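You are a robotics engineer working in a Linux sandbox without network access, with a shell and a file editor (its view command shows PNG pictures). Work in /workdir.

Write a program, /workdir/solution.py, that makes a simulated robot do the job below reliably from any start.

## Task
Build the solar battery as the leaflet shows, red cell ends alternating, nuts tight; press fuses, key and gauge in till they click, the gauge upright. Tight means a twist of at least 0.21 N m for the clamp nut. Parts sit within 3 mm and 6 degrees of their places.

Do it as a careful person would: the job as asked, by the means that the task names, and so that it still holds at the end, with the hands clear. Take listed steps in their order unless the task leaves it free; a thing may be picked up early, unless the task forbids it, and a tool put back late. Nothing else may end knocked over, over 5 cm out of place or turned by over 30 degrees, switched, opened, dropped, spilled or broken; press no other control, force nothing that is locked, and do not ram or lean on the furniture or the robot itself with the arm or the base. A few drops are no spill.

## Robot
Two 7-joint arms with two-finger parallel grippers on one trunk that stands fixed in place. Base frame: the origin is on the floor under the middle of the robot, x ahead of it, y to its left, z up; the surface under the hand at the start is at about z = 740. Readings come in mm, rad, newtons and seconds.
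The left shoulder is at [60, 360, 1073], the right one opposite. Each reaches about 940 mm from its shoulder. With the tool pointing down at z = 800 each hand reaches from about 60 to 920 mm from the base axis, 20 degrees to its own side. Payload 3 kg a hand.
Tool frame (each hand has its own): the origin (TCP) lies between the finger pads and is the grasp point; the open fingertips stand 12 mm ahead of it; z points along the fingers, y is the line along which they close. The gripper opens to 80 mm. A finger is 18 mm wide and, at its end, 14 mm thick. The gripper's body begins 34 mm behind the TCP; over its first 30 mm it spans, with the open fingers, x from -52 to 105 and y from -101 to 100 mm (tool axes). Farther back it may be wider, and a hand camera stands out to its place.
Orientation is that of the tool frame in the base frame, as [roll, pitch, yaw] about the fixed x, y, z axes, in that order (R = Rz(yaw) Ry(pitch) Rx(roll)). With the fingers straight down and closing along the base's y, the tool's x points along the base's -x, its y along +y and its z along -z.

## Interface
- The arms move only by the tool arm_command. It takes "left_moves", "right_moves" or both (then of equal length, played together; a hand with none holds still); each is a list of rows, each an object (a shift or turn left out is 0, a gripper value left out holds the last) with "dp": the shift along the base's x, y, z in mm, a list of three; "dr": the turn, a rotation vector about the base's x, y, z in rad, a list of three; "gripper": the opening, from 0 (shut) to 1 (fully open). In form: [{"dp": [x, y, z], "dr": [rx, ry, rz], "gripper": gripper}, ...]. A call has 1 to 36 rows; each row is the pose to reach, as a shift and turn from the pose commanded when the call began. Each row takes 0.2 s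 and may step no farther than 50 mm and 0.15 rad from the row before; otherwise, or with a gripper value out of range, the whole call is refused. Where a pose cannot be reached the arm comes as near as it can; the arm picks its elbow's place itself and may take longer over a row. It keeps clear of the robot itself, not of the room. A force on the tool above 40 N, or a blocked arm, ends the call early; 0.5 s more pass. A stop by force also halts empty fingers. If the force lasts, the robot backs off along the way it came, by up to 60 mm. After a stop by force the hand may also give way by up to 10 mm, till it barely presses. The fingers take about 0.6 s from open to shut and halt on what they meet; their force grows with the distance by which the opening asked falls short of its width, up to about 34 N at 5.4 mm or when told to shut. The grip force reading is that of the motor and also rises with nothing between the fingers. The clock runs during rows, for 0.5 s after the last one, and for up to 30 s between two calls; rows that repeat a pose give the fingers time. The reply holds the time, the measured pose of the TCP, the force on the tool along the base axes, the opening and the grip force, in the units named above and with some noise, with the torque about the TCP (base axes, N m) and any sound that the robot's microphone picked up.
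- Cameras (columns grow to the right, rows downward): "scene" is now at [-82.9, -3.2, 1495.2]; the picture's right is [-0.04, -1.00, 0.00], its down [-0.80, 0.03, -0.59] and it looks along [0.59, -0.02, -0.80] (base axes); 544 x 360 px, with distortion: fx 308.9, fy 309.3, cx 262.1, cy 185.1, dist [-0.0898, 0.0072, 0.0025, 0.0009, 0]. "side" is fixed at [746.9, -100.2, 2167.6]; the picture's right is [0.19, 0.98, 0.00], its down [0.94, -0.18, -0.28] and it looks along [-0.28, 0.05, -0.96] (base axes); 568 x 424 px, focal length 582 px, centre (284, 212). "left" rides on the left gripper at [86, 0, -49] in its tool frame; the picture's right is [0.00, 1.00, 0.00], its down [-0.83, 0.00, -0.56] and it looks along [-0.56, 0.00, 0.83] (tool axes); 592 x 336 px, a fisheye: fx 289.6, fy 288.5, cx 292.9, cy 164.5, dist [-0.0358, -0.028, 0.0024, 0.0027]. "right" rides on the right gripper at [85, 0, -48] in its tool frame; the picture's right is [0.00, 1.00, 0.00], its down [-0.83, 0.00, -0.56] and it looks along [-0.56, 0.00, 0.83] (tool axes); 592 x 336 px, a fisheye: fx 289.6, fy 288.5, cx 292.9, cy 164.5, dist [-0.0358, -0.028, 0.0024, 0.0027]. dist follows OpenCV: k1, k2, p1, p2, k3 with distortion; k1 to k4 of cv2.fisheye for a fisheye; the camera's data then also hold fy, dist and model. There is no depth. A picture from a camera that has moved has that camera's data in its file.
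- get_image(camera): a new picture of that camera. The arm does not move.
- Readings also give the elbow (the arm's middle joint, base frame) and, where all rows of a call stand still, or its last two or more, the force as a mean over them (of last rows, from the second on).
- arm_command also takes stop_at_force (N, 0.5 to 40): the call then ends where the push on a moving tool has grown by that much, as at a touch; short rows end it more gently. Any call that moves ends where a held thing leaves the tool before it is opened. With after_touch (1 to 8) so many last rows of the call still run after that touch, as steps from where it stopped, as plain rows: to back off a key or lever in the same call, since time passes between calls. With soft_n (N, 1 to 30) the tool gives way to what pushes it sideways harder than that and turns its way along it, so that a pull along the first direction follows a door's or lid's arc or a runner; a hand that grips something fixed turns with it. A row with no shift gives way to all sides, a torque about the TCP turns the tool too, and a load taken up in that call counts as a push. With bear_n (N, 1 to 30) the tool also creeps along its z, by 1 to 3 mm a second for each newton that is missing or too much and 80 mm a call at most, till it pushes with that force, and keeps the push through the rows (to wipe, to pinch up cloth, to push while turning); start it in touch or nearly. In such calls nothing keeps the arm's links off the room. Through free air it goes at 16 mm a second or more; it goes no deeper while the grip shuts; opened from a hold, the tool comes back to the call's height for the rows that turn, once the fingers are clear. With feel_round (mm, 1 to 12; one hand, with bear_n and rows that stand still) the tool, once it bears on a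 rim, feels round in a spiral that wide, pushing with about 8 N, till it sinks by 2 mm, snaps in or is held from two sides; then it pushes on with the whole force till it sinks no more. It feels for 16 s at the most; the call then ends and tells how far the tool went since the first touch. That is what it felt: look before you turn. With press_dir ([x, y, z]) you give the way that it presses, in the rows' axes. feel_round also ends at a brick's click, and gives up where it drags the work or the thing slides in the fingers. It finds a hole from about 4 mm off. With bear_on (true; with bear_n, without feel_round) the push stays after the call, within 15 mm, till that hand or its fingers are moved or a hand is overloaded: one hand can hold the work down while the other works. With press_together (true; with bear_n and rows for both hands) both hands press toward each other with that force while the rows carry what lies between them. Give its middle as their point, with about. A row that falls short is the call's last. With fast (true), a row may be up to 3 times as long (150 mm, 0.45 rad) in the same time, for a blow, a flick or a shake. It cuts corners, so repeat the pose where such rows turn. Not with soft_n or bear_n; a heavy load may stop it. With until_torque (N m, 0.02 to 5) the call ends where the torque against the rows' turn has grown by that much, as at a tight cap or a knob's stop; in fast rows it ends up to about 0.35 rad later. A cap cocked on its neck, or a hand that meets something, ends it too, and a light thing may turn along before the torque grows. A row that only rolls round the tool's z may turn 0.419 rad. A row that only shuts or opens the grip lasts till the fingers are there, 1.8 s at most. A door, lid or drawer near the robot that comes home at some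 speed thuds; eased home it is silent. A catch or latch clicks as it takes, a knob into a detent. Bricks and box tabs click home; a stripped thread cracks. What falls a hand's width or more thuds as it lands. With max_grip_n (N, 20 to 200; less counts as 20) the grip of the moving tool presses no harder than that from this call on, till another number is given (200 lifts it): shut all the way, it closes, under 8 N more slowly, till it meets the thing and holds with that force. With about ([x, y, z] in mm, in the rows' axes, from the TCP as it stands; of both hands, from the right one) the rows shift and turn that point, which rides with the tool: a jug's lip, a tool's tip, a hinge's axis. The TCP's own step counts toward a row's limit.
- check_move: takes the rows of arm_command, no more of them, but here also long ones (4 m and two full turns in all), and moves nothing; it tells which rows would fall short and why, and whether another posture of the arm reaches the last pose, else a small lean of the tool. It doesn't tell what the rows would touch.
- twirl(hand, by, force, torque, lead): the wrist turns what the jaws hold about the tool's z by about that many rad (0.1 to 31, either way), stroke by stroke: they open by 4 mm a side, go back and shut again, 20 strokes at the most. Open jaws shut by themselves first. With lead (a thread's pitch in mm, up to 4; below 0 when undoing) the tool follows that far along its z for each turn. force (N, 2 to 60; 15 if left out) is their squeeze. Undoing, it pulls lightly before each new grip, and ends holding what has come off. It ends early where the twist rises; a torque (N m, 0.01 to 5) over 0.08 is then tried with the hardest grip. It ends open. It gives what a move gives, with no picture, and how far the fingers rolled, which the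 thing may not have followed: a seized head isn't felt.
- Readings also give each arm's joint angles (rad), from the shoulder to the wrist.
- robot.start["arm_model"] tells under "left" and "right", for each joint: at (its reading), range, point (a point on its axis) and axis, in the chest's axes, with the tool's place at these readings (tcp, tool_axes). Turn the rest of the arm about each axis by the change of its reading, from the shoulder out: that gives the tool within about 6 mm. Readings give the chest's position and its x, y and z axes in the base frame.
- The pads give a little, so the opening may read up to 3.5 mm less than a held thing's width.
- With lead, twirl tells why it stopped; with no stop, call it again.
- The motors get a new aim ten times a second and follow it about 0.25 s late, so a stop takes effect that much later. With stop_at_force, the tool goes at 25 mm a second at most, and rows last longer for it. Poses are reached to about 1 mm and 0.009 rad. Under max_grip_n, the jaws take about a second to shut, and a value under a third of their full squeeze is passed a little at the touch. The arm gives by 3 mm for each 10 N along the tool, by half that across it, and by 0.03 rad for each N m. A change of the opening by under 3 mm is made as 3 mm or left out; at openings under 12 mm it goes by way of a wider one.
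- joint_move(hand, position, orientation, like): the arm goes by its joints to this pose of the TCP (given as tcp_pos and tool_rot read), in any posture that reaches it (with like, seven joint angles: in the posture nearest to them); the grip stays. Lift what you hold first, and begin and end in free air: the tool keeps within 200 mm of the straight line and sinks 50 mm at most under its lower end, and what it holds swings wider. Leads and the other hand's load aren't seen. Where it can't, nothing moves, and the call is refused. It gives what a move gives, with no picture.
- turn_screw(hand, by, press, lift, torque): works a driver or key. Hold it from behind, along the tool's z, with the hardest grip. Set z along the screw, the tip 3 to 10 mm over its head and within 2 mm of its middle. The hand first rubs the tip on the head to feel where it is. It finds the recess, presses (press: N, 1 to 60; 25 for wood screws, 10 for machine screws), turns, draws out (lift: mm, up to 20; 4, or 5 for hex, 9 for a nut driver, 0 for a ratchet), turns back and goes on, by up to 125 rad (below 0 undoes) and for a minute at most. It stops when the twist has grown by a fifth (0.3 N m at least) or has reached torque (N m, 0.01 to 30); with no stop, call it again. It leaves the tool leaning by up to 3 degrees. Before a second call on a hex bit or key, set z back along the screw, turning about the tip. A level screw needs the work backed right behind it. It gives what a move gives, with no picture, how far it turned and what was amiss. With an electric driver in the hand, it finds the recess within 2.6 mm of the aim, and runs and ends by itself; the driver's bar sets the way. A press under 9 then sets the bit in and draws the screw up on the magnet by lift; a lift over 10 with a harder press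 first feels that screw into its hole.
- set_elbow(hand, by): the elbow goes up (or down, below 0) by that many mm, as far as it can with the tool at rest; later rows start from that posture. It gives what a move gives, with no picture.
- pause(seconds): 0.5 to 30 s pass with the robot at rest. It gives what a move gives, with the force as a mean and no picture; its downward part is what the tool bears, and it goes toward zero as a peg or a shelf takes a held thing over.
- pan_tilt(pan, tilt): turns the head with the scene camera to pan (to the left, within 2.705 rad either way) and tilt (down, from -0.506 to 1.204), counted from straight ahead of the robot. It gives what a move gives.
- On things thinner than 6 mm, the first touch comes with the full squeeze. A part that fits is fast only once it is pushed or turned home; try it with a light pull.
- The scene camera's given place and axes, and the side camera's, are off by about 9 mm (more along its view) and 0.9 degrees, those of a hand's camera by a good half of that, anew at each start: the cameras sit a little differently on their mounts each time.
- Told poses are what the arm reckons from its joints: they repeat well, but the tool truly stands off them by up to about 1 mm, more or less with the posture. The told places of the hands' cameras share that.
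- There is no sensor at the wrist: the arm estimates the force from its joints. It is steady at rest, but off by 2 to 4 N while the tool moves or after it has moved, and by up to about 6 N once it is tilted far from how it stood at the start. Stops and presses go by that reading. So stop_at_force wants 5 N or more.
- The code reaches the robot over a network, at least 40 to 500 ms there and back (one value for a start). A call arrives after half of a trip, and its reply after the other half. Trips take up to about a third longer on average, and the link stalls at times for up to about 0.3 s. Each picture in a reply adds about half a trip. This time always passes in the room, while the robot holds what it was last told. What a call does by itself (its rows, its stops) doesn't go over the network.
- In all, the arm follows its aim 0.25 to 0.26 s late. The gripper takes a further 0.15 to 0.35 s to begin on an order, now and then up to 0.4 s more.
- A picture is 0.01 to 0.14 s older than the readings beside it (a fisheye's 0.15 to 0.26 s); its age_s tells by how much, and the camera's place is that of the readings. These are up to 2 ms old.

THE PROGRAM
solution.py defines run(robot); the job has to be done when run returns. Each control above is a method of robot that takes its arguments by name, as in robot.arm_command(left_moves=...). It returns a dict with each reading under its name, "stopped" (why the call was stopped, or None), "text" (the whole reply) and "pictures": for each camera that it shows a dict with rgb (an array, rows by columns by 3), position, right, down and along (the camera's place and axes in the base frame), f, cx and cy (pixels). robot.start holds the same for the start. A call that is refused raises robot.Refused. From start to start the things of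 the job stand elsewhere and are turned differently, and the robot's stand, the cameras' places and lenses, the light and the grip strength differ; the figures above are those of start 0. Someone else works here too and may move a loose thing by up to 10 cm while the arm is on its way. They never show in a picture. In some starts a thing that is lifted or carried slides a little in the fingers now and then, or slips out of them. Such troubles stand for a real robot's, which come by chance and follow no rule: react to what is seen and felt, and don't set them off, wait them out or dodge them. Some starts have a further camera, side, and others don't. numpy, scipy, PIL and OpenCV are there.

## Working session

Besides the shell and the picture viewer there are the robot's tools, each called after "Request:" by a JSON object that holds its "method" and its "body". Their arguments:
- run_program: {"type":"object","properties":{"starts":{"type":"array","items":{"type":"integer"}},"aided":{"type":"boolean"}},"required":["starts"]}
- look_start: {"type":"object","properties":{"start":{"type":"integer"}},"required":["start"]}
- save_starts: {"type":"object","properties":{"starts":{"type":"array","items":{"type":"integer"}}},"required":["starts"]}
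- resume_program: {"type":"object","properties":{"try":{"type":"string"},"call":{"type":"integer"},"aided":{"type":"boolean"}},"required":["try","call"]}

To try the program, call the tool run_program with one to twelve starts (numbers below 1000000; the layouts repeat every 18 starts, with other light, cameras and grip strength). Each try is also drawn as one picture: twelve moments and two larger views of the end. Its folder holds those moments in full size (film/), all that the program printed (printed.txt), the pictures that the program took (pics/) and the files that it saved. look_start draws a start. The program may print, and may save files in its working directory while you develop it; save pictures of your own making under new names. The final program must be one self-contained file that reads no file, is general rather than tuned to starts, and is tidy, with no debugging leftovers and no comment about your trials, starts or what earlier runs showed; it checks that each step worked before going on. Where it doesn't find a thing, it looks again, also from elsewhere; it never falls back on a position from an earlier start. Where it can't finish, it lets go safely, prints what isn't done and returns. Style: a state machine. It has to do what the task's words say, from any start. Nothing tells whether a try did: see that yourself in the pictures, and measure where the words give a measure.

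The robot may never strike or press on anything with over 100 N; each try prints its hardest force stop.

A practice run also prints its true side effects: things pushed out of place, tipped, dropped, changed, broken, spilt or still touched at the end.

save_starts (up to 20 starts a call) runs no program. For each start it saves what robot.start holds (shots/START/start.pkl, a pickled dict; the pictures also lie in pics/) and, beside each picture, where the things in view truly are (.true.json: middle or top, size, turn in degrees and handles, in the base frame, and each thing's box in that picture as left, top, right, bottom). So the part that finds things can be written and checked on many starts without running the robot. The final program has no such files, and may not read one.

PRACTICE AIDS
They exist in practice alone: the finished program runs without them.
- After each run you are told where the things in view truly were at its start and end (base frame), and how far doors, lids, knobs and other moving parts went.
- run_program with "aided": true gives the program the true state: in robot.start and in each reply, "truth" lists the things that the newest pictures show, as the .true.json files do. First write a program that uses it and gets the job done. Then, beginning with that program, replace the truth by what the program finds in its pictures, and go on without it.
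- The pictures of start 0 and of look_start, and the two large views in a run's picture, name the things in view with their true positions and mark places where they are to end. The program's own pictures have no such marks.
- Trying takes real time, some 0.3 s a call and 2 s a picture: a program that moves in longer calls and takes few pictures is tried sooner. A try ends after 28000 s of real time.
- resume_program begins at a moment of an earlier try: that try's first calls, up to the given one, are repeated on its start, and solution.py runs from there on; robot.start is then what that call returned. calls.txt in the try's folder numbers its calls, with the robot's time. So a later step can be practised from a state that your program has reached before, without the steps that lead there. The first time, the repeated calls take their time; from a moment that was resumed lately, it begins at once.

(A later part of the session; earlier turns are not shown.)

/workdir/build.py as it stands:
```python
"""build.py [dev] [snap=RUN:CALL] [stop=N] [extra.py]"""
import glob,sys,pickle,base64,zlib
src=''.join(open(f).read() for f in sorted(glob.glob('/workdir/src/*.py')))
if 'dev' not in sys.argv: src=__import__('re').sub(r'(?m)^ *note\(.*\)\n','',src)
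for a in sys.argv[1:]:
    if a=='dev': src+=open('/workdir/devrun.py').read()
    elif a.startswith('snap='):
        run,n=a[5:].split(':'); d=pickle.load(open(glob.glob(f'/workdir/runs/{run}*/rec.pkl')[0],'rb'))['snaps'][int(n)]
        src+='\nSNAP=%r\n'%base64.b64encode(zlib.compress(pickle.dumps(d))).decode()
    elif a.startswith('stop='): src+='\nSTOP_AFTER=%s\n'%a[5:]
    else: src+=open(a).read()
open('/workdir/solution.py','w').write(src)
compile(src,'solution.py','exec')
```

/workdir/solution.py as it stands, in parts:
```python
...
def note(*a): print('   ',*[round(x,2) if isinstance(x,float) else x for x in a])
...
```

```bash
cd /workdir; for s in 150 144 120 139 143; do echo "== $s"; grep -B3 -A3 "not where it was" runs/045_start$s/log.txt | cut -c1-130 | grep -v "    case"; done; echo; grep -h "^    sight" runs/04[45]_start*/log.txt | awk '$NF!="NOT" && $NF<0.6' | cut -c1-80 | head -20; grep -c "felt" runs/045_start*/log.txt | tr '\n' ' ' | sed 's/runs.045_start//g; s/.log.txt//g'; echo;  grep -c "felt" runs/023_start*/log.txt | tr '\n' ' ' | sed 's/runs.023_start//g; s/.log.txt//g'
```

```text
== 150
@142 yellow fuse at [ 706. -311.  744.] right w29 p[-10.   0.  12.] z[0.99 0.   0.15] > w9 p[ 0.  0. 30.] z[ 0.  0. -1.] to [490. 
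    sight 145 [-0.4 -0.   0.3] [ 0.1 -0.1  0.6] 0.91 
    sight 147 [0. 0. 0.] [0. 0. 0.] 0.41 NOT
yellow fuse: the yellow fuse is not where it was
    FOUND yellow fuse [ 675. -373.  744.] up [-1.  0. -0.] 0.86
@156 yellow fuse at [ 675. -373.  744.] right w29 p[-10.   0.  12.] z[0.99 0.   0.15] > w9 p[ 0.  0. 30.] z[ 0.  0. -1.] to [490. 
== 144
@143 yellow fuse at [ 637. -398.  744.] right w29 p[-11.   0.  17.] z[0.96 0.   0.3 ] > w9 p[ 0.  0. 30.] z[ 0.  0. -1.] to [440. 
    sight 145 [ 0.5 -0.3 -0.6] [-0.  -0.  -0.4] 0.88 
    sight 147 [0. 0. 0.] [0. 0. 0.] 0.39 NOT
yellow fuse: the yellow fuse is not where it was
    FOUND yellow fuse [ 569. -443.  744.] up [-1.  0. -0.] 0.88
@158 yellow fuse at [ 569. -443.  744.] right w29 p[-10.   0.  12.] z[0.99 0.   0.15] > w9 p[ 0.  0. 30.] z[ 0.  0. -1.] to [440. 
== 120
@42 red fuse at [ 519. -345.  744.] right w29 p[-9.  0. 12.] z[1. 0. 0.] > w29 p[ 0.  0. 35.] z[ 0.  0. -1.] to [540.  48. 760.] y
    sight 45 [-0.7  0.9 -0.4] [-0.1  0.   2. ] 0.85 
    sight 47 [0. 0. 0.] [0. 0. 0.] 0.37 NOT
red fuse: the red fuse is not where it was
    FOUND red fuse [ 485. -417.  745.] up [-1. -0.  0.] 0.78
@55 red fuse at [ 485. -417.  745.] right w29 p[-11.   0.  14.] z[0.96 0.   0.3 ] > w9 p[ 0. -1. 33.] z[ 0.    0.43 -0.9 ] to [540
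== 139
@617 nut at [ 380. -260.  749.] right w30 p[ 0.  0. 17.] z[ 0.  0. -1.] to [ 520. -110.  887.] yaw 0.0 cpu 107
    sight 619 [ 0.4  0.1 -0.7] [0.  0.  0.3] 0.83 
    sight 621 [0. 0. 0.] [0. 0. 0.] 0.36 NOT
nut: the nut is not where it was
    FOUND nut [ 409. -341.  748.] up [-0.  0.  1.] 0.86
@628 nut at [ 409. -341.  749.] right w30 p[ 0.  0. 17.] z[ 0.  0. -1.] to [ 520. -110.  887.] yaw 2.1 cpu 110
== 143
@604 pressure plate at [304.   7. 746.] right w54 p[ 0.  0. 14.] z[ 0.  0. -1.] to [520.  -0. 874.] yaw 1.6 cpu 122
    sight 606 [-0.1  0.7 -0.3] [ 0.1  0.1 -0.2] 0.95 
    sight 608 [0. 0. 0.] [0. 0. 0.] 0.6 NOT
pressure plate: the pressure plate is not where it was
    FOUND pressure plate [300. -65. 746.] up [-0.  0.  1.] 0.94
@615 pressure plate at [300. -65. 746.] left w54 p[ 0.  0. 14.] z[ 0.  0. -1.] to [520.  -0. 874.] yaw -1.6 cpu 125

    sight 109 [ 1.2  1.5 -0. ] [-0.3  0.2 -0.5] 0.56 
    sight 114 [-1.1  0.7 -0.1] [-0.2 -0.1 -1.5] 0.51 
    sight 200 [0.7 1.9 2.7] [-0.2  0.1  0.4] 0.52 
    sight 202 [-0.2 -0.6 -1.4] [-0.   0.1  0.1] 0.51 
    sight 205 [-0.  -0.6 -0.6] [-0.6  0.4 -0.5] 0.53 
    sight 228 [0.9 1.7 2. ] [-0.2  0.1  1. ] 0.51 
    sight 230 [-0.2 -1.  -1.3] [-0.6  0.3 -0.1] 0.53 
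    sight 547 [ 0.1  0.1 -0.2] [-0.   0.1 -0. ] 0.58 
    sight 235 [-1.3  0.5  2. ] [ 0.2 -0.3  0.9] 0.59 
    sight 123 [1.3 1.6 2.7] [-0.2  0.1 -0.2] 0.51 
    sight 125 [-0.3 -0.3 -0.9] [-0.   0.  -0.4] 0.5 
    sight 128 [-0.6 -0.7 -1.3] [-0.6  0.4  0.5] 0.54 
    sight 191 [-0.3 -0.1 -0.5] [-0.2  0.2 -0.2] 0.57 
    sight 199 [ 0.3  0.6 -0.6] [ 0.7 -2.3 -0.4] 0.57 
101:4 120:2 124:2 125:2 139:2 141:5 143:1 144:2 145:3 146:6 150:3 152:4 
66:1 67:2 68:4 69:2 70:5 71:3 72:2 73:5 74:3 75:2 76:5 77:2 
```

```bash
cd /workdir; export OMP_NUM_THREADS=1 OPENBLAS_NUM_THREADS=1; for f in runs/04[45]_start*/log.txt; do awk -v f=$(basename $(dirname $f)) '/^@/{p=$2" "$3} /^    sight/ && $NF!="NOT" && $NF<0.6 {print f,p,$2,$NF}' $f; done | tr '\n' ';'; echo; python3 build.py dev; python3 smoke.py 3 11 2>&1 | grep -v "^@\|heard\|Gimbal\|reply ="; python3 build.py; python3 lint.py; grep -c "note(" solution.py; cp solution.py old/solution_run046.py; cp -r src old/src_run046
```

```text
044_start139 blue fuse 109 0.56;044_start139 blue fuse 114 0.51;044_start139 yellow fuse 200 0.52;044_start139 yellow fuse 202 0.51;044_start139 yellow fuse 205 0.53;044_start139 yellow fuse 228 0.51;044_start139 yellow fuse 230 0.53;044_start141 red terminal 547 0.58;044_start152 key at 235 0.59;045_start139 yellow fuse 123 0.51;045_start139 yellow fuse 125 0.5;045_start139 yellow fuse 128 0.54;045_start152 key at 191 0.57;045_start152 key at 199 0.57;
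the battery is built
calls 529 cpu 29 done 20 troubles []
start 3 calls 338 rows 2540
the battery is built
calls 607 cpu 61 done 20 troubles []
start 11 calls 389 rows 3058
once: []
undefined: set()
2423 lines; long: []
comments: ['n glare, yellow turns pale and greenish.', ' alone, its middle is only half as high.']
blank runs [] hdr []
0
```

Request:
{"method": "run_program", "body": {"starts": [153,154,155,156,157,158,159,161,162,163,164,165]}}

```text
start 153: the program ran to its end; ended at 1568 s after 667 calls; force stops 0; side effects: none; picture: runs/046_start153/film.png
truly, at the start (base frame, mm): battery cell middle [608.0, -76.0, 798.0], turned 9.0 degrees; battery cell middle [336.0, 361.0, 798.0], turned -165.0 degrees; battery cell middle [599.0, 82.0, 798.0], turned -7.0 degrees; battery cell middle [525.0, 212.0, 798.0], turned 170.0 degrees; insulating plate middle [421.0, 342.0, 782.0], turned -84.0 degrees; copper link middle [441.0, -490.0, 749.0], turned -52.0 degrees; insulating plate middle [426.0, 297.0, 782.0], turned -84.0 degrees; copper link middle [426.0, -257.0, 749.0], turned 11.0 degrees; insulating plate middle [431.0, 252.0, 782.0], turned -84.0 degrees; copper link middle [716.0, -266.0, 749.0], turned -172.0 degrees; red terminal middle [356.0, -163.0, 761.0], turned 130.0 degrees; black terminal middle [537.0, -435.0, 761.0], turned -102.0 degrees; pressure plate middle [336.0, 40.0, 746.0], turned 98.0 degrees; clamp nut middle [302.0, -412.0, 748.0], turned -148.0 degrees; clamp nut middle [409.0, -313.0, 748.0], turned -134.0 degrees; red fuse middle [289.0, -194.0, 744.0], turned 144.0 degrees
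truly, at the end (base frame, mm): battery cell middle [520.0, 22.0, 806.0], turned 90.0 degrees; battery cell middle [520.0, -66.0, 806.0], turned 90.0 degrees; battery cell middle [520.0, -22.0, 806.0], turned -90.0 degrees; battery cell middle [520.0, 67.0, 806.0], turned -90.0 degrees; insulating plate middle [520.0, -44.0, 785.0], turned 90.0 degrees; copper link middle [536.0, 45.0, 865.0], turned 90.0 degrees; insulating plate middle [520.0, 44.0, 785.0], turned -90.0 degrees; copper link middle [505.0, -1.0, 865.0], turned 92.0 degrees; insulating plate middle [519.0, 0.0, 785.0], turned 90.0 degrees; copper link middle [534.0, -45.0, 865.0], turned -90.0 degrees; red terminal middle [506.0, 66.0, 877.0], turned 130.0 degrees; black terminal middle [505.0, -66.0, 877.0], turned -101.0 degrees; pressure plate middle [520.0, 0.0, 881.0], turned -90.0 degrees; clamp nut middle [520.0, -110.0, 896.0], turned -179.0 degrees; clamp nut middle [520.0, 110.0, 896.0], turned -163.0 degrees; red fuse middle [440.0, 98.0, 777.0], turned -90.0 degrees
red fuse: in place and clicked
blue fuse: in place and clicked
yellow fuse: in place and clicked
key: in place and clicked
gauge: in place and clicked
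insulating plate: in place
insulating plate: in place
insulating plate: in place
cell: in place
cell: in place
cell: in place
cell: in place
link: in place
link: in place
link: in place
red terminal: in place
black terminal: in place
pressure plate: in place
nut: in place and tight
nut: in place and tight
the battery is built

start 154: the program ran to its end; ended at 1487 s after 703 calls; force stops 0; side effects: none; picture: runs/046_start154/film.png
truly, at the start (base frame, mm): battery cell middle [650.0, 549.0, 798.0], turned -26.0 degrees; battery cell middle [665.0, 361.0, 798.0], turned 132.0 degrees; battery cell middle [723.0, 464.0, 798.0], turned 150.0 degrees; battery cell middle [839.0, 475.0, 798.0], turned -43.0 degrees; insulating plate middle [492.0, 500.0, 782.0], turned -78.0 degrees; copper link middle [508.0, -69.0, 749.0], turned -6.0 degrees; insulating plate middle [502.0, 456.0, 782.0], turned -78.0 degrees; copper link middle [386.0, 15.0, 749.0], turned -117.0 degrees; insulating plate middle [511.0, 412.0, 782.0], turned -78.0 degrees; copper link middle [440.0, -292.0, 749.0], turned 159.0 degrees; red terminal middle [488.0, -174.0, 761.0], turned 116.0 degrees; black terminal middle [740.0, 137.0, 761.0], turned 134.0 degrees; pressure plate middle [401.0, 238.0, 746.0], turned 97.0 degrees; clamp nut middle [581.0, -302.0, 748.0], turned 87.0 degrees; clamp nut middle [835.0, -170.0, 748.0], turned 85.0 degrees; red fuse middle [459.0, -17.0, 744.0], turned 45.0 degrees
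truly, at the end (base frame, mm): battery cell middle [619.0, 217.0, 806.0], turned -89.0 degrees; battery cell middle [620.0, 84.0, 806.0], turned 90.0 degrees; battery cell middle [619.0, 173.0, 806.0], turned 90.0 degrees; battery cell middle [619.0, 128.0, 806.0], turned -90.0 degrees; insulating plate middle [619.0, 107.0, 785.0], turned -90.0 degrees; copper link middle [604.0, 150.0, 865.0], turned -90.0 degrees; insulating plate middle [619.0, 195.0, 785.0], turned 90.0 degrees; copper link middle [634.0, 195.0, 865.0], turned -90.0 degrees; insulating plate middle [619.0, 151.0, 785.0], turned -90.0 degrees; copper link middle [635.0, 106.0, 865.0], turned 90.0 degrees; red terminal middle [605.0, 217.0, 877.0], turned 116.0 degrees; black terminal middle [604.0, 84.0, 877.0], turned 134.0 degrees; pressure plate middle [620.0, 150.0, 881.0], turned -90.0 degrees; clamp nut middle [620.0, 40.0, 896.0], turned 62.0 degrees; clamp nut middle [619.0, 260.0, 896.0], turned 58.0 degrees; red fuse middle [539.0, 248.0, 777.0], turned 91.0 degrees
red fuse: in place and clicked
blue fuse: the blue fuse is not where it was
blue fuse: the right hand met something on its way to the blue fuse
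blue fuse: in place and clicked
yellow fuse: in place and clicked
key: in place and clicked
gauge: in place and clicked
insulating plate: in place
insulating plate: in place
insulating plate: in place
cell: in place
cell: in place
cell: the left arm was stopped: stopped in row 4 (left hand): the held thing left the tool; the commanded pose is now the measured one
cell: in place
cell: in place
link: in place
link: in place
link: in place
red terminal: in place
black terminal: in place
pressure plate: in place
nut: in place and tight
nut: in place and tight
the battery is built

start 155: the program ran to its end; ended at 289 s after 148 calls; force stops 0; side effects: none; picture: runs/046_start155/film.png
truly, at the start (base frame, mm): battery cell middle [627.0, 479.0, 798.0], turned -175.0 degrees; battery cell middle [369.0, 360.0, 798.0], turned 148.0 degrees; battery cell middle [445.0, 627.0, 798.0], turned 154.0 degrees; battery cell middle [614.0, 328.0, 798.0], turned 85.0 degrees; insulating plate middle [463.0, 523.0, 782.0], turned -90.0 degrees; copper link middle [337.0, -48.0, 749.0], turned 18.0 degrees; insulating plate middle [463.0, 478.0, 782.0], turned -90.0 degrees; copper link middle [452.0, -186.0, 749.0], turned -44.0 degrees; insulating plate middle [463.0, 433.0, 782.0], turned -90.0 degrees; copper link middle [269.0, -251.0, 749.0], turned -90.0 degrees; red terminal middle [434.0, -26.0, 761.0], turned -93.0 degrees; black terminal middle [424.0, -121.0, 761.0], turned -151.0 degrees; pressure plate middle [342.0, 128.0, 746.0], turned 92.0 degrees; clamp nut middle [509.0, -292.0, 748.0], turned -163.0 degrees; clamp nut middle [572.0, -281.0, 748.0], turned -43.0 degrees; red fuse middle [342.0, -124.0, 744.0], turned 176.0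 degrees
truly, at the end (base frame, mm): battery cell middle [627.0, 479.0, 798.0], turned -175.0 degrees; battery cell middle [369.0, 360.0, 798.0], turned 148.0 degrees; battery cell middle [445.0, 627.0, 798.0], turned 154.0 degrees; battery cell middle [614.0, 328.0, 798.0], turned 85.0 degrees; insulating plate middle [463.0, 523.0, 782.0], turned -90.0 degrees; copper link middle [337.0, -48.0, 749.0], turned 18.0 degrees; insulating plate middle [463.0, 478.0, 782.0], turned -90.0 degrees; copper link middle [452.0, -186.0, 749.0], turned -44.0 degrees; insulating plate middle [463.0, 433.0, 782.0], turned -90.0 degrees; copper link middle [269.0, -251.0, 749.0], turned -90.0 degrees; red terminal middle [434.0, -26.0, 761.0], turned -93.0 degrees; black terminal middle [424.0, -121.0, 761.0], turned -151.0 degrees; pressure plate middle [342.0, 128.0, 746.0], turned 92.0 degrees; clamp nut middle [509.0, -292.0, 748.0], turned -163.0 degrees; clamp nut middle [572.0, -281.0, 748.0], turned -43.0 degrees; red fuse middle [440.0, 248.0, 777.0], turned 89.0 degrees
red fuse: in place and clicked
blue fuse: the right arm was stopped: stopped in row 5 (right hand): the held thing left the tool; the commanded pose is now the measured one
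blue fuse: the blue fuse is not where it was
blue fuse: there is no room to put the blue fuse down
blue fuse: there is no room to put the blue fuse down
blue fuse: there is no room to put the blue fuse down
blue fuse: there is no room to put the blue fuse down
blue fuse: there is no room to put the blue fuse down
blue fuse: there is no room to put the blue fuse down
blue fuse: there is no room to put the blue fuse down
blue fuse: there is no room to put the blue fuse down
blue fuse: there is no room to put the blue fuse down
not done: blue fuse, yellow fuse, key, gauge, insulating plate, insulating plate, insulating plate, cell, cell, cell, cell, link, link, link, red terminal, black terminal, pressure plate, nut, nut

start 156: the program ran to its end; ended at 1813 s after 794 calls; force stops 0; side effects: none; picture: runs/046_start156/film.png
truly, at the start (base frame, mm): battery cell middle [634.0, 369.0, 798.0], turned -160.0 degrees; battery cell middle [376.0, 146.0, 798.0], turned 0.0 degrees; battery cell middle [609.0, 156.0, 798.0], turned 7.0 degrees; battery cell middle [614.0, 239.0, 798.0], turned 59.0 degrees; insulating plate middle [467.0, 228.0, 782.0], turned -61.0 degrees; copper link middle [461.0, -295.0, 749.0], turned -97.0 degrees; insulating plate middle [488.0, 189.0, 782.0], turned -61.0 degrees; copper link middle [755.0, -41.0, 749.0], turned 78.0 degrees; insulating plate middle [510.0, 149.0, 782.0], turned -61.0 degrees; copper link middle [531.0, -228.0, 749.0], turned 29.0 degrees; red terminal middle [530.0, -276.0, 761.0], turned -95.0 degrees; black terminal middle [509.0, -508.0, 761.0], turned -67.0 degrees; pressure plate middle [415.0, -89.0, 746.0], turned 83.0 degrees; clamp nut middle [615.0, -461.0, 748.0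], turned 99.0 degrees; clamp nut middle [426.0, -439.0, 748.0], turned 164.0 degrees; red fuse middle [518.0, -344.0, 744.0], turned -113.0 degrees
truly, at the end (base frame, mm): battery cell middle [618.0, -72.0, 806.0], turned -90.0 degrees; battery cell middle [619.0, -29.0, 806.0], turned 90.0 degrees; battery cell middle [618.0, -117.0, 806.0], turned 90.0 degrees; battery cell middle [619.0, 16.0, 806.0], turned -90.0 degrees; insulating plate middle [618.0, -95.0, 785.0], turned -90.0 degrees; copper link middle [604.0, -50.0, 865.0], turned -90.0 degrees; insulating plate middle [619.0, -7.0, 785.0], turned -91.0 degrees; copper link middle [632.0, -94.0, 865.0], turned 90.0 degrees; insulating plate middle [619.0, -51.0, 785.0], turned -90.0 degrees; copper link middle [635.0, -7.0, 865.0], turned 91.0 degrees; red terminal middle [605.0, 15.0, 877.0], turned -96.0 degrees; black terminal middle [603.0, -116.0, 877.0], turned -66.0 degrees; pressure plate middle [618.0, -50.0, 881.0], turned -90.0 degrees; clamp nut middle [619.0, 59.0, 896.0], turned 67.0 degrees; clamp nut middle [618.0, -161.0, 896.0], turned 133.0 degrees; red fuse middle [539.0, 47.0, 777.0], turned -90.0 degrees
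red fuse: in place and clicked
blue fuse: in place and clicked
yellow fuse: in place and clicked
key: in place and clicked
gauge: in place and clicked
insulating plate: in place
insulating plate: in place
insulating plate: in place
cell: in place
cell: in place
cell: in place
cell: the left arm was stopped: stopped in row 5 (left hand): the held thing left the tool; the commanded pose is now the measured one
cell: the left arm was stopped: stopped in row 5 (left hand): the held thing left the tool; the commanded pose is now the measured one
cell: in place
link: in place
link: in place
link: the link is not where it was
link: the left arm was stopped: stopped in row 6 (left hand): the held thing left the tool; the commanded pose is now the measured one
link: in place
red terminal: in place
black terminal: in place
pressure plate: in place
nut: in place and tight
nut: in place and tight
the battery is built

start 157: the program ran to its end; ended at 1477 s after 650 calls; force stops 0; side effects: none; picture: runs/046_start157/film.png
truly, at the start (base frame, mm): battery cell middle [560.0, 222.0, 798.0], turned 113.0 degrees; battery cell middle [376.0, 405.0, 798.0], turned 155.0 degrees; battery cell middle [501.0, 355.0, 798.0], turned 25.0 degrees; battery cell middle [643.0, 363.0, 798.0], turned 105.0 degrees; insulating plate middle [347.0, 311.0, 782.0], turned -66.0 degrees; copper link middle [328.0, -323.0, 749.0], turned -110.0 degrees; insulating plate middle [365.0, 270.0, 782.0], turned -66.0 degrees; copper link middle [267.0, -163.0, 749.0], turned 90.0 degrees; insulating plate middle [384.0, 229.0, 782.0], turned -66.0 degrees; copper link middle [357.0, -234.0, 749.0], turned 62.0 degrees; red terminal middle [695.0, -294.0, 761.0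], turned -21.0 degrees; black terminal middle [489.0, -287.0, 761.0], turned 34.0 degrees; pressure plate middle [314.0, 17.0, 746.0], turned -81.0 degrees; clamp nut middle [759.0, -190.0, 748.0], turned -68.0 degrees; clamp nut middle [342.0, -400.0, 748.0], turned 93.0 degrees; red fuse middle [477.0, -186.0, 744.0], turned 90.0 degrees
truly, at the end (base frame, mm): battery cell middle [519.0, 22.0, 806.0], turned 90.0 degrees; battery cell middle [519.0, -67.0, 806.0], turned 90.0 degrees; battery cell middle [519.0, 66.0, 806.0], turned -90.0 degrees; battery cell middle [519.0, -22.0, 806.0], turned -90.0 degrees; insulating plate middle [519.0, -44.0, 785.0], turned -90.0 degrees; copper link middle [535.0, -44.0, 865.0], turned -90.0 degrees; insulating plate middle [519.0, 0.0, 785.0], turned -90.0 degrees; copper link middle [535.0, 44.0, 865.0], turned 90.0 degrees; insulating plate middle [519.0, 43.0, 785.0], turned -91.0 degrees; copper link middle [504.0, 1.0, 865.0], turned 90.0 degrees; red terminal middle [504.0, 66.0, 877.0], turned -21.0 degrees; black terminal middle [505.0, -67.0, 877.0], turned 34.0 degrees; pressure plate middle [519.0, -1.0, 881.0], turned -90.0 degrees; clamp nut middle [519.0, -110.0, 896.0], turned -97.0 degrees; clamp nut middle [520.0, 110.0, 896.0], turned 67.0 degrees; red fuse middle [440.0, 97.0, 777.0], turned -90.0 degrees
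red fuse: in place and clicked
blue fuse: in place and clicked
yellow fuse: in place and clicked
key: in place and clicked
gauge: in place and clicked
insulating plate: in place
insulating plate: in place
insulating plate: in place
cell: in place
cell: in place
cell: in place
cell: in place
link: in place
link: in place
link: in place
red terminal: in place
black terminal: in place
pressure plate: in place
nut: in place and tight
nut: in place and tight
the battery is built

start 158: the program ran to its end; ended at 1474 s after 667 calls; force stops 0; side effects: none; picture: runs/046_start158/film.png
truly, at the start (base frame, mm): battery cell middle [721.0, 144.0, 798.0], turned -21.0 degrees; battery cell middle [676.0, 328.0, 798.0], turned 146.0 degrees; battery cell middle [751.0, 418.0, 798.0], turned -63.0 degrees; battery cell middle [495.0, 467.0, 798.0], turned 59.0 degrees; insulating plate middle [495.0, 369.0, 782.0], turned -75.0 degrees; copper link middle [572.0, -187.0, 749.0], turned -149.0 degrees; insulating plate middle [507.0, 325.0, 782.0], turned -75.0 degrees; copper link middle [707.0, -317.0, 749.0], turned -26.0 degrees; insulating plate middle [519.0, 282.0, 782.0], turned -75.0 degrees; copper link middle [541.0, -98.0, 749.0], turned 113.0 degrees; red terminal middle [367.0, 98.0, 761.0], turned -91.0 degrees; black terminal middle [379.0, -325.0, 761.0], turned 152.0 degrees; pressure plate middle [427.0, 66.0, 746.0], turned -90.0 degrees; clamp nut middle [567.0, -251.0, 748.0], turned 23.0 degrees; clamp nut middle [470.0, -127.0, 748.0], turned 149.0 degrees; red fuse middle [517.0, -327.0, 744.0], turned 175.0 degrees
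truly, at the end (base frame, mm): battery cell middle [619.0, 34.0, 806.0], turned 90.0 degrees; battery cell middle [619.0, 122.0, 806.0], turned 90.0 degrees; battery cell middle [619.0, 78.0, 806.0], turned -89.0 degrees; battery cell middle [619.0, 166.0, 806.0], turned -90.0 degrees; insulating plate middle [619.0, 56.0, 785.0], turned -90.0 degrees; copper link middle [605.0, 101.0, 865.0], turned -89.0 degrees; insulating plate middle [619.0, 144.0, 785.0], turned 90.0 degrees; copper link middle [635.0, 56.0, 865.0], turned 90.0 degrees; insulating plate middle [619.0, 100.0, 785.0], turned -90.0 degrees; copper link middle [634.0, 144.0, 865.0], turned 90.0 degrees; red terminal middle [604.0, 167.0, 877.0], turned -92.0 degrees; black terminal middle [605.0, 34.0, 877.0], turned -28.0 degrees; pressure plate middle [619.0, 100.0, 881.0], turned -90.0 degrees; clamp nut middle [619.0, -10.0, 896.0], turned -2.0 degrees; clamp nut middle [619.0, 210.0, 896.0], turned 144.0 degrees; red fuse middle [539.0, 197.0, 777.0], turned 91.0 degrees
red fuse: in place and clicked
blue fuse: in place and clicked
yellow fuse: in place and clicked
key: in place and clicked
gauge: in place and clicked
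insulating plate: in place
insulating plate: in place
insulating plate: in place
cell: the left arm was stopped: stopped in row 6 (left hand): the held thing left the tool; the commanded pose is now the measured one
cell: in place
cell: in place
cell: in place
cell: in place
link: in place
link: in place
link: in place
red terminal: in place
black terminal: in place
pressure plate: in place
nut: in place and tight
nut: in place and tight
the battery is built

start 159: the program ran to its end; ended at 1598 s after 761 calls; force stops 0; side effects: none; picture: runs/046_start159/film.png
truly, at the start (base frame, mm): battery cell middle [461.0, 344.0, 798.0], turned 41.0 degrees; battery cell middle [413.0, 424.0, 798.0], turned 171.0 degrees; battery cell middle [650.0, 230.0, 798.0], turned -85.0 degrees; battery cell middle [573.0, 309.0, 798.0], turned -166.0 degrees; insulating plate middle [460.0, 215.0, 782.0], turned -84.0 degrees; copper link middle [308.0, -16.0, 749.0], turned -174.0 degrees; insulating plate middle [465.0, 171.0, 782.0], turned -84.0 degrees; copper link middle [609.0, -84.0, 749.0], turned 51.0 degrees; insulating plate middle [470.0, 126.0, 782.0], turned -84.0 degrees; copper link middle [677.0, -479.0, 749.0], turned 4.0 degrees; red terminal middle [279.0, -96.0, 761.0], turned -47.0 degrees; black terminal middle [335.0, -243.0, 761.0], turned 141.0 degrees; pressure plate middle [294.0, 180.0, 746.0], turned -80.0 degrees; clamp nut middle [334.0, -469.0, 748.0], turned 127.0 degrees; clamp nut middle [631.0, -212.0, 748.0], turned -143.0 degrees; red fuse middle [411.0, -264.0, 744.0], turned 47.0 degrees
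truly, at the end (base frame, mm): battery cell middle [519.0, -117.0, 806.0], turned 90.0 degrees; battery cell middle [519.0, -28.0, 806.0], turned 90.0 degrees; battery cell middle [520.0, -72.0, 806.0], turned -90.0 degrees; battery cell middle [519.0, 16.0, 806.0], turned -90.0 degrees; insulating plate middle [519.0, -50.0, 785.0], turned -90.0 degrees; copper link middle [535.0, -5.0, 865.0], turned -90.0 degrees; insulating plate middle [519.0, -6.0, 785.0], turned -90.0 degrees; copper link middle [535.0, -94.0, 865.0], turned 90.0 degrees; insulating plate middle [519.0, -94.0, 785.0], turned -90.0 degrees; copper link middle [505.0, -49.0, 865.0], turned 90.0 degrees; red terminal middle [505.0, 15.0, 877.0], turned -47.0 degrees; black terminal middle [505.0, -116.0, 877.0], turned -159.0 degrees; pressure plate middle [520.0, -51.0, 881.0], turned -90.0 degrees; clamp nut middle [519.0, -160.0, 896.0], turned -52.0 degrees; clamp nut middle [520.0, 60.0, 896.0], turned -172.0 degrees; red fuse middle [440.0, 47.0, 777.0], turned 90.0 degrees
red fuse: in place and clicked
blue fuse: in place and clicked
yellow fuse: in place and clicked
key: the right arm was stopped: stopped in row 25 (right hand): the held thing left the tool; the commanded pose is now the measured one
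key: in place and clicked
gauge: the gauge is not where it was
gauge: in place and clicked
insulating plate: in place
insulating plate: in place
insulating plate: in place
cell: in place
cell: the left arm was stopped: stopped in row 4 (left hand): the held thing left the tool; the commanded pose is now the measured one
cell: in place
cell: in place
cell: in place
link: in place
link: in place
link: in place
red terminal: in place
black terminal: in place
pressure plate: in place
nut: in place and tight
nut: in place and tight
the battery is built

start 161: the program ran to its end; ended at 1333 s after 605 calls; force stops 0; side effects: none; picture: runs/046_start161/film.png
truly, at the start (base frame, mm): battery cell middle [566.0, 475.0, 798.0], turned 120.0 degrees; battery cell middle [501.0, 214.0, 798.0], turned 93.0 degrees; battery cell middle [655.0, 265.0, 798.0], turned -125.0 degrees; battery cell middle [529.0, 406.0, 798.0], turned -172.0 degrees; insulating plate middle [358.0, 291.0, 782.0], turned -68.0 degrees; copper link middle [324.0, -292.0, 749.0], turned 98.0 degrees; insulating plate middle [375.0, 249.0, 782.0], turned -68.0 degrees; copper link middle [623.0, 51.0, 749.0], turned -131.0 degrees; insulating plate middle [393.0, 207.0, 782.0], turned -68.0 degrees; copper link middle [632.0, -211.0, 749.0], turned 98.0 degrees; red terminal middle [281.0, -158.0, 761.0], turned -139.0 degrees; black terminal middle [409.0, -364.0, 761.0], turned -15.0 degrees; pressure plate middle [305.0, 8.0, 746.0], turned -84.0 degrees; clamp nut middle [450.0, -448.0, 748.0], turned -8.0 degrees; clamp nut middle [627.0, -338.0, 748.0], turned 158.0 degrees; red fuse middle [318.0, -393.0, 744.0], turned -119.0 degrees
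truly, at the end (base frame, mm): battery cell middle [520.0, -22.0, 806.0], turned -90.0 degrees; battery cell middle [520.0, -67.0, 806.0], turned 90.0 degrees; battery cell middle [520.0, 66.0, 806.0], turned -90.0 degrees; battery cell middle [519.0, 22.0, 806.0], turned 90.0 degrees; insulating plate middle [520.0, 0.0, 785.0], turned -90.0 degrees; copper link middle [505.0, 0.0, 865.0], turned -90.0 degrees; insulating plate middle [520.0, 43.0, 785.0], turned -90.0 degrees; copper link middle [534.0, 44.0, 865.0], turned -91.0 degrees; insulating plate middle [519.0, -44.0, 785.0], turned -90.0 degrees; copper link middle [534.0, -44.0, 865.0], turned 90.0 degrees; red terminal middle [506.0, 66.0, 877.0], turned -79.0 degrees; black terminal middle [505.0, -67.0, 877.0], turned -15.0 degrees; pressure plate middle [521.0, -1.0, 881.0], turned -90.0 degrees; clamp nut middle [520.0, -110.0, 896.0], turned -41.0 degrees; clamp nut middle [520.0, 110.0, 896.0], turned 121.0 degrees; red fuse middle [440.0, 97.0, 777.0], turned 90.0 degrees
red fuse: in place and clicked
blue fuse: in place and clicked
yellow fuse: in place and clicked
key: in place and clicked
gauge: in place and clicked
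insulating plate: in place
insulating plate: in place
insulating plate: in place
cell: in place
cell: in place
cell: in place
cell: in place
link: in place
link: in place
link: in place
red terminal: in place
black terminal: in place
pressure plate: in place
nut: the nut is not where it was
nut: in place and tight
nut: in place and tight
the battery is built

start 162: the program ran to its end; ended at 1355 s after 629 calls; force stops 0; side effects: none; picture: runs/046_start162/film.png
truly, at the start (base frame, mm): battery cell middle [319.0, 203.0, 798.0], turned -23.0 degrees; battery cell middle [402.0, 362.0, 798.0], turned 139.0 degrees; battery cell middle [584.0, 258.0, 798.0], turned 74.0 degrees; battery cell middle [509.0, 181.0, 798.0], turned -58.0 degrees; insulating plate middle [417.0, 275.0, 782.0], turned -92.0 degrees; copper link middle [606.0, -7.0, 749.0], turned -133.0 degrees; insulating plate middle [415.0, 230.0, 782.0], turned -92.0 degrees; copper link middle [283.0, 52.0, 749.0], turned 96.0 degrees; insulating plate middle [413.0, 185.0, 782.0], turned -92.0 degrees; copper link middle [462.0, -184.0, 749.0], turned -8.0 degrees; red terminal middle [440.0, -258.0, 761.0], turned -73.0 degrees; black terminal middle [418.0, -328.0, 761.0], turned -132.0 degrees; pressure plate middle [342.0, 13.0, 746.0], turned -91.0 degrees; clamp nut middle [458.0, -466.0, 748.0], turned 126.0 degrees; clamp nut middle [684.0, -277.0, 748.0], turned -178.0 degrees; red fuse middle [583.0, -472.0, 744.0], turned 82.0 degrees
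truly, at the end (base frame, mm): battery cell middle [520.0, 21.0, 806.0], turned 90.0 degrees; battery cell middle [520.0, -67.0, 806.0], turned 90.0 degrees; battery cell middle [519.0, 66.0, 806.0], turned -90.0 degrees; battery cell middle [519.0, -22.0, 806.0], turned -90.0 degrees; insulating plate middle [520.0, 44.0, 785.0], turned -90.0 degrees; copper link middle [535.0, 44.0, 865.0], turned -90.0 degrees; insulating plate middle [519.0, 0.0, 785.0], turned 90.0 degrees; copper link middle [505.0, 0.0, 865.0], turned 90.0 degrees; insulating plate middle [519.0, -44.0, 785.0], turned -90.0 degrees; copper link middle [535.0, -44.0, 865.0], turned -90.0 degrees; red terminal middle [505.0, 66.0, 877.0], turned -74.0 degrees; black terminal middle [506.0, -67.0, 877.0], turned -131.0 degrees; pressure plate middle [520.0, 0.0, 881.0], turned -90.0 degrees; clamp nut middle [520.0, 110.0, 896.0], turned 94.0 degrees; clamp nut middle [519.0, -110.0, 896.0], turned 150.0 degrees; red fuse middle [440.0, 98.0, 777.0], turned 89.0 degrees
red fuse: in place and clicked
blue fuse: in place and clicked
yellow fuse: in place and clicked
key: in place and clicked
gauge: in place and clicked
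insulating plate: in place
insulating plate: in place
insulating plate: in place
cell: in place
cell: in place
cell: in place
cell: in place
link: in place
link: in place
link: in place
red terminal: in place
black terminal: in place
pressure plate: in place
nut: in place and tight
nut: in place and tight
the battery is built

start 163: the program ran to its end; ended at 1453 s after 598 calls; force stops 0; side effects: none; picture: runs/046_start163/film.png
truly, at the start (base frame, mm): battery cell middle [580.0, 462.0, 798.0], turned -173.0 degrees; battery cell middle [707.0, 40.0, 798.0], turned 35.0 degrees; battery cell middle [603.0, 231.0, 798.0], turned 110.0 degrees; battery cell middle [692.0, 377.0, 798.0], turned 169.0 degrees; insulating plate middle [492.0, 329.0, 782.0], turned -99.0 degrees; copper link middle [463.0, -299.0, 749.0], turned -16.0 degrees; insulating plate middle [485.0, 285.0, 782.0], turned -99.0 degrees; copper link middle [487.0, -216.0, 749.0], turned 105.0 degrees; insulating plate middle [478.0, 240.0, 782.0], turned -99.0 degrees; copper link middle [801.0, -392.0, 749.0], turned -69.0 degrees; red terminal middle [441.0, -174.0, 761.0], turned 112.0 degrees; black terminal middle [710.0, -196.0, 761.0], turned -13.0 degrees; pressure plate middle [410.0, 54.0, 746.0], turned 88.0 degrees; clamp nut middle [651.0, -493.0, 748.0], turned -6.0 degrees; clamp nut middle [389.0, -209.0, 748.0], turned -116.0 degrees; red fuse middle [492.0, -478.0, 744.0], turned -127.0 degrees
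truly, at the end (base frame, mm): battery cell middle [620.0, 67.0, 806.0], turned -90.0 degrees; battery cell middle [620.0, -66.0, 806.0], turned 91.0 degrees; battery cell middle [619.0, 23.0, 806.0], turned 90.0 degrees; battery cell middle [619.0, -21.0, 806.0], turned -90.0 degrees; insulating plate middle [619.0, -44.0, 785.0], turned -90.0 degrees; copper link middle [605.0, 1.0, 865.0], turned 90.0 degrees; insulating plate middle [620.0, 0.0, 785.0], turned -91.0 degrees; copper link middle [635.0, 46.0, 865.0], turned 90.0 degrees; insulating plate middle [619.0, 44.0, 785.0], turned 90.0 degrees; copper link middle [635.0, -44.0, 865.0], turned -90.0 degrees; red terminal middle [606.0, 66.0, 877.0], turned 112.0 degrees; black terminal middle [606.0, -66.0, 877.0], turned -13.0 degrees; pressure plate middle [620.0, 0.0, 881.0], turned -90.0 degrees; clamp nut middle [620.0, -110.0, 896.0], turned -38.0 degrees; clamp nut middle [620.0, 110.0, 896.0], turned -147.0 degrees; red fuse middle [540.0, 98.0, 777.0], turned 90.0 degrees
red fuse: in place and clicked
blue fuse: in place and clicked
yellow fuse: in place and clicked
key: in place and clicked
gauge: in place and clicked
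insulating plate: in place
insulating plate: in place
insulating plate: in place
cell: in place
cell: in place
cell: in place
cell: in place
link: in place
link: in place
link: in place
red terminal: in place
black terminal: in place
pressure plate: in place
nut: in place and tight
nut: in place and tight
the battery is built

start 164: the program ran to its end; ended at 1535 s after 735 calls; force stops 0; side effects: none; picture: runs/046_start164/film.png
truly, at the start (base frame, mm): battery cell middle [639.0, 82.0, 798.0], turned -1.0 degrees; battery cell middle [574.0, 182.0, 798.0], turned -26.0 degrees; battery cell middle [440.0, 351.0, 798.0], turned 146.0 degrees; battery cell middle [735.0, 227.0, 798.0], turned -138.0 degrees; insulating plate middle [352.0, 229.0, 782.0], turned -79.0 degrees; copper link middle [430.0, -448.0, 749.0], turned -174.0 degrees; insulating plate middle [361.0, 185.0, 782.0], turned -79.0 degrees; copper link middle [527.0, -235.0, 749.0], turned -87.0 degrees; insulating plate middle [369.0, 140.0, 782.0], turned -79.0 degrees; copper link middle [451.0, -242.0, 749.0], turned -136.0 degrees; red terminal middle [479.0, -322.0, 761.0], turned 85.0 degrees; black terminal middle [322.0, -272.0, 761.0], turned -145.0 degrees; pressure plate middle [371.0, -43.0, 746.0], turned -97.0 degrees; clamp nut middle [367.0, -201.0, 748.0], turned 0.0 degrees; clamp nut middle [373.0, -286.0, 748.0], turned -170.0 degrees; red fuse middle [327.0, -126.0, 751.0], turned -97.0 degrees
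truly, at the end (base frame, mm): battery cell middle [569.0, -116.0, 806.0], turned 90.0 degrees; battery cell middle [569.0, 16.0, 806.0], turned -90.0 degrees; battery cell middle [569.0, -28.0, 806.0], turned 90.0 degrees; battery cell middle [569.0, -72.0, 806.0], turned -90.0 degrees; insulating plate middle [569.0, -94.0, 785.0], turned 90.0 degrees; copper link middle [554.0, -50.0, 865.0], turned -90.0 degrees; insulating plate middle [569.0, -51.0, 785.0], turned -90.0 degrees; copper link middle [584.0, -6.0, 865.0], turned -90.0 degrees; insulating plate middle [569.0, -7.0, 785.0], turned -90.0 degrees; copper link middle [584.0, -94.0, 865.0], turned -90.0 degrees; red terminal middle [554.0, 16.0, 877.0], turned 84.0 degrees; black terminal middle [553.0, -116.0, 877.0], turned -25.0 degrees; pressure plate middle [569.0, -50.0, 881.0], turned -90.0 degrees; clamp nut middle [569.0, 60.0, 896.0], turned -27.0 degrees; clamp nut middle [569.0, -160.0, 896.0], turned -44.0 degrees; red fuse middle [489.0, 48.0, 777.0], turned 90.0 degrees
red fuse: in place and clicked
blue fuse: the left arm was stopped: stopped in row 13 (left hand): the held thing left the tool; the commanded pose is now the measured one
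blue fuse: in place and clicked
yellow fuse: in place and clicked
key: in place and clicked
gauge: in place and clicked
insulating plate: in place
insulating plate: in place
insulating plate: in place
cell: in place
cell: in place
cell: in place
cell: in place
link: in place
link: the link is not where it was
link: in place
link: in place
red terminal: in place
black terminal: in place
pressure plate: in place
nut: in place and tight
nut: in place and tight
the battery is built

start 165: the program ran to its end; ended at 1422 s after 648 calls; force stops 0; side effects: none; picture: runs/046_start165/film.png
truly, at the start (base frame, mm): battery cell middle [656.0, 310.0, 798.0], turned 113.0 degrees; battery cell middle [346.0, 537.0, 798.0], turned -90.0 degrees; battery cell middle [764.0, 524.0, 798.0], turned -136.0 degrees; battery cell middle [685.0, 582.0, 798.0], turned -41.0 degrees; insulating plate middle [502.0, 383.0, 782.0], turned -63.0 degrees; copper link middle [524.0, -260.0, 749.0], turned -67.0 degrees; insulating plate middle [522.0, 343.0, 782.0], turned -63.0 degrees; copper link middle [416.0, -378.0, 749.0], turned -3.0 degrees; insulating plate middle [543.0, 303.0, 782.0], turned -63.0 degrees; copper link middle [554.0, -402.0, 749.0], turned -29.0 degrees; red terminal middle [397.0, -90.0, 761.0], turned 81.0 degrees; black terminal middle [413.0, 25.0, 761.0], turned 129.0 degrees; pressure plate middle [356.0, 196.0, 746.0], turned 93.0 degrees; clamp nut middle [688.0, -208.0, 748.0], turned -122.0 degrees; clamp nut middle [612.0, -328.0, 748.0], turned -113.0 degrees; red fuse middle [507.0, -170.0, 744.0], turned 112.0 degrees
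truly, at the end (base frame, mm): battery cell middle [570.0, 122.0, 806.0], turned 89.0 degrees; battery cell middle [569.0, 78.0, 806.0], turned -91.0 degrees; battery cell middle [569.0, 33.0, 806.0], turned 90.0 degrees; battery cell middle [570.0, 166.0, 806.0], turned -90.0 degrees; insulating plate middle [570.0, 56.0, 785.0], turned -90.0 degrees; copper link middle [555.0, 101.0, 865.0], turned -90.0 degrees; insulating plate middle [570.0, 143.0, 785.0], turned -90.0 degrees; copper link middle [585.0, 55.0, 865.0], turned 90.0 degrees; insulating plate middle [570.0, 100.0, 785.0], turned -91.0 degrees; copper link middle [585.0, 144.0, 865.0], turned 90.0 degrees; red terminal middle [555.0, 165.0, 877.0], turned 78.0 degrees; black terminal middle [555.0, 33.0, 877.0], turned 128.0 degrees; pressure plate middle [569.0, 99.0, 881.0], turned -90.0 degrees; clamp nut middle [569.0, -10.0, 896.0], turned -153.0 degrees; clamp nut middle [570.0, 210.0, 896.0], turned -146.0 degrees; red fuse middle [490.0, 198.0, 777.0], turned 89.0 degrees
red fuse: in place and clicked
blue fuse: the left arm was stopped: stopped in row 5 (left hand): the held thing left the tool; the commanded pose is now the measured one
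blue fuse: in place and clicked
yellow fuse: in place and clicked
key: in place and clicked
gauge: in place and clicked
insulating plate: in place
insulating plate: in place
insulating plate: in place
cell: in place
cell: in place
cell: in place
cell: in place
link: in place
link: in place
link: in place
red terminal: in place
black terminal: in place
pressure plate: in place
nut: in place and tight
nut: in place and tight
the battery is built
```

```bash
cd /workdir; export OMP_NUM_THREADS=1 OPENBLAS_NUM_THREADS=1; sed -n '100,150p' runs/046_start155/calls.txt | tr '\n' ';'; ls runs/046_start155/pics | grep png | tail -22 | tr '\n' ' '; cat t77.py
```

```text
100 193.4 s get_image;101 194.7 s arm_command;102 194.8 s get_image;103 195.9 s arm_command;104 198.3 s arm_command;105 198.4 s get_image;106 200.2 s arm_command;107 200.3 s get_image;108 202.2 s arm_command;109 205.8 s arm_command;110 205.9 s get_image;111 207.2 s arm_command;112 209.0 s arm_command;113 211.4 s arm_command;114 213.0 s arm_command;115 213.1 s get_image;116 214.7 s arm_command;117 214.8 s get_image;118 219.7 s arm_command;119 219.7 s get_image;120 223.2 s arm_command;121 223.2 s get_image;122 226.7 s arm_command;123 226.8 s get_image;124 234.7 s arm_command;125 234.8 s get_image;126 236.1 s arm_command;127 236.2 s get_image;128 237.4 s arm_command;129 239.7 s arm_command;130 239.8 s get_image;131 241.7 s arm_command;132 241.8 s get_image;133 243.7 s arm_command;134 251.5 s arm_command;135 252.3 s arm_command;136 252.4 s get_image;137 256.9 s arm_command;138 257.0 s get_image;139 258.4 s arm_command;140 258.4 s get_image;141 269.8 s arm_command;142 272.1 s arm_command;143 273.7 s arm_command;144 275.2 s arm_command;145 282.3 s arm_command;146 283.3 s arm_command;147 285.1 s joint_move;148 288.7 s arm_command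;106_right.png 108_right.png 114_right.png 116_right.png 118_right.png 121_right.png 123_right.png 126_right.png 128_right.png 132_right.png 137_right.png 139_right.png 142_right.png 144_right.png 146_right.png 149_right.png 151_right.png 154_right.png 156_right.png 161_right.png 163_left.png 165_left.png from mksnap import *
R=Plain(sys.argv[1]); ims=[]
for n in map(int,sys.argv[2:]):
    v=R.view(n); print(n,v.cam,v.tool[:3,3].round(),v.tool[:3,2].round(2),round(np.degrees(yaw_and_tilt(v.tool)[0])))
    ims.append(lab(np.ascontiguousarray(np.clip(v.image,0,255).astype(np.uint8)[::-1,::-1]),f'{n} {v.cam}'))
ims+=[0*ims[0]]*(-len(ims)%3)
cv2.imwrite('tmp/a.png',np.vstack([np.hstack(ims[i:i+3]) for i in range(0,len(ims),3)])[...,::-1])
```

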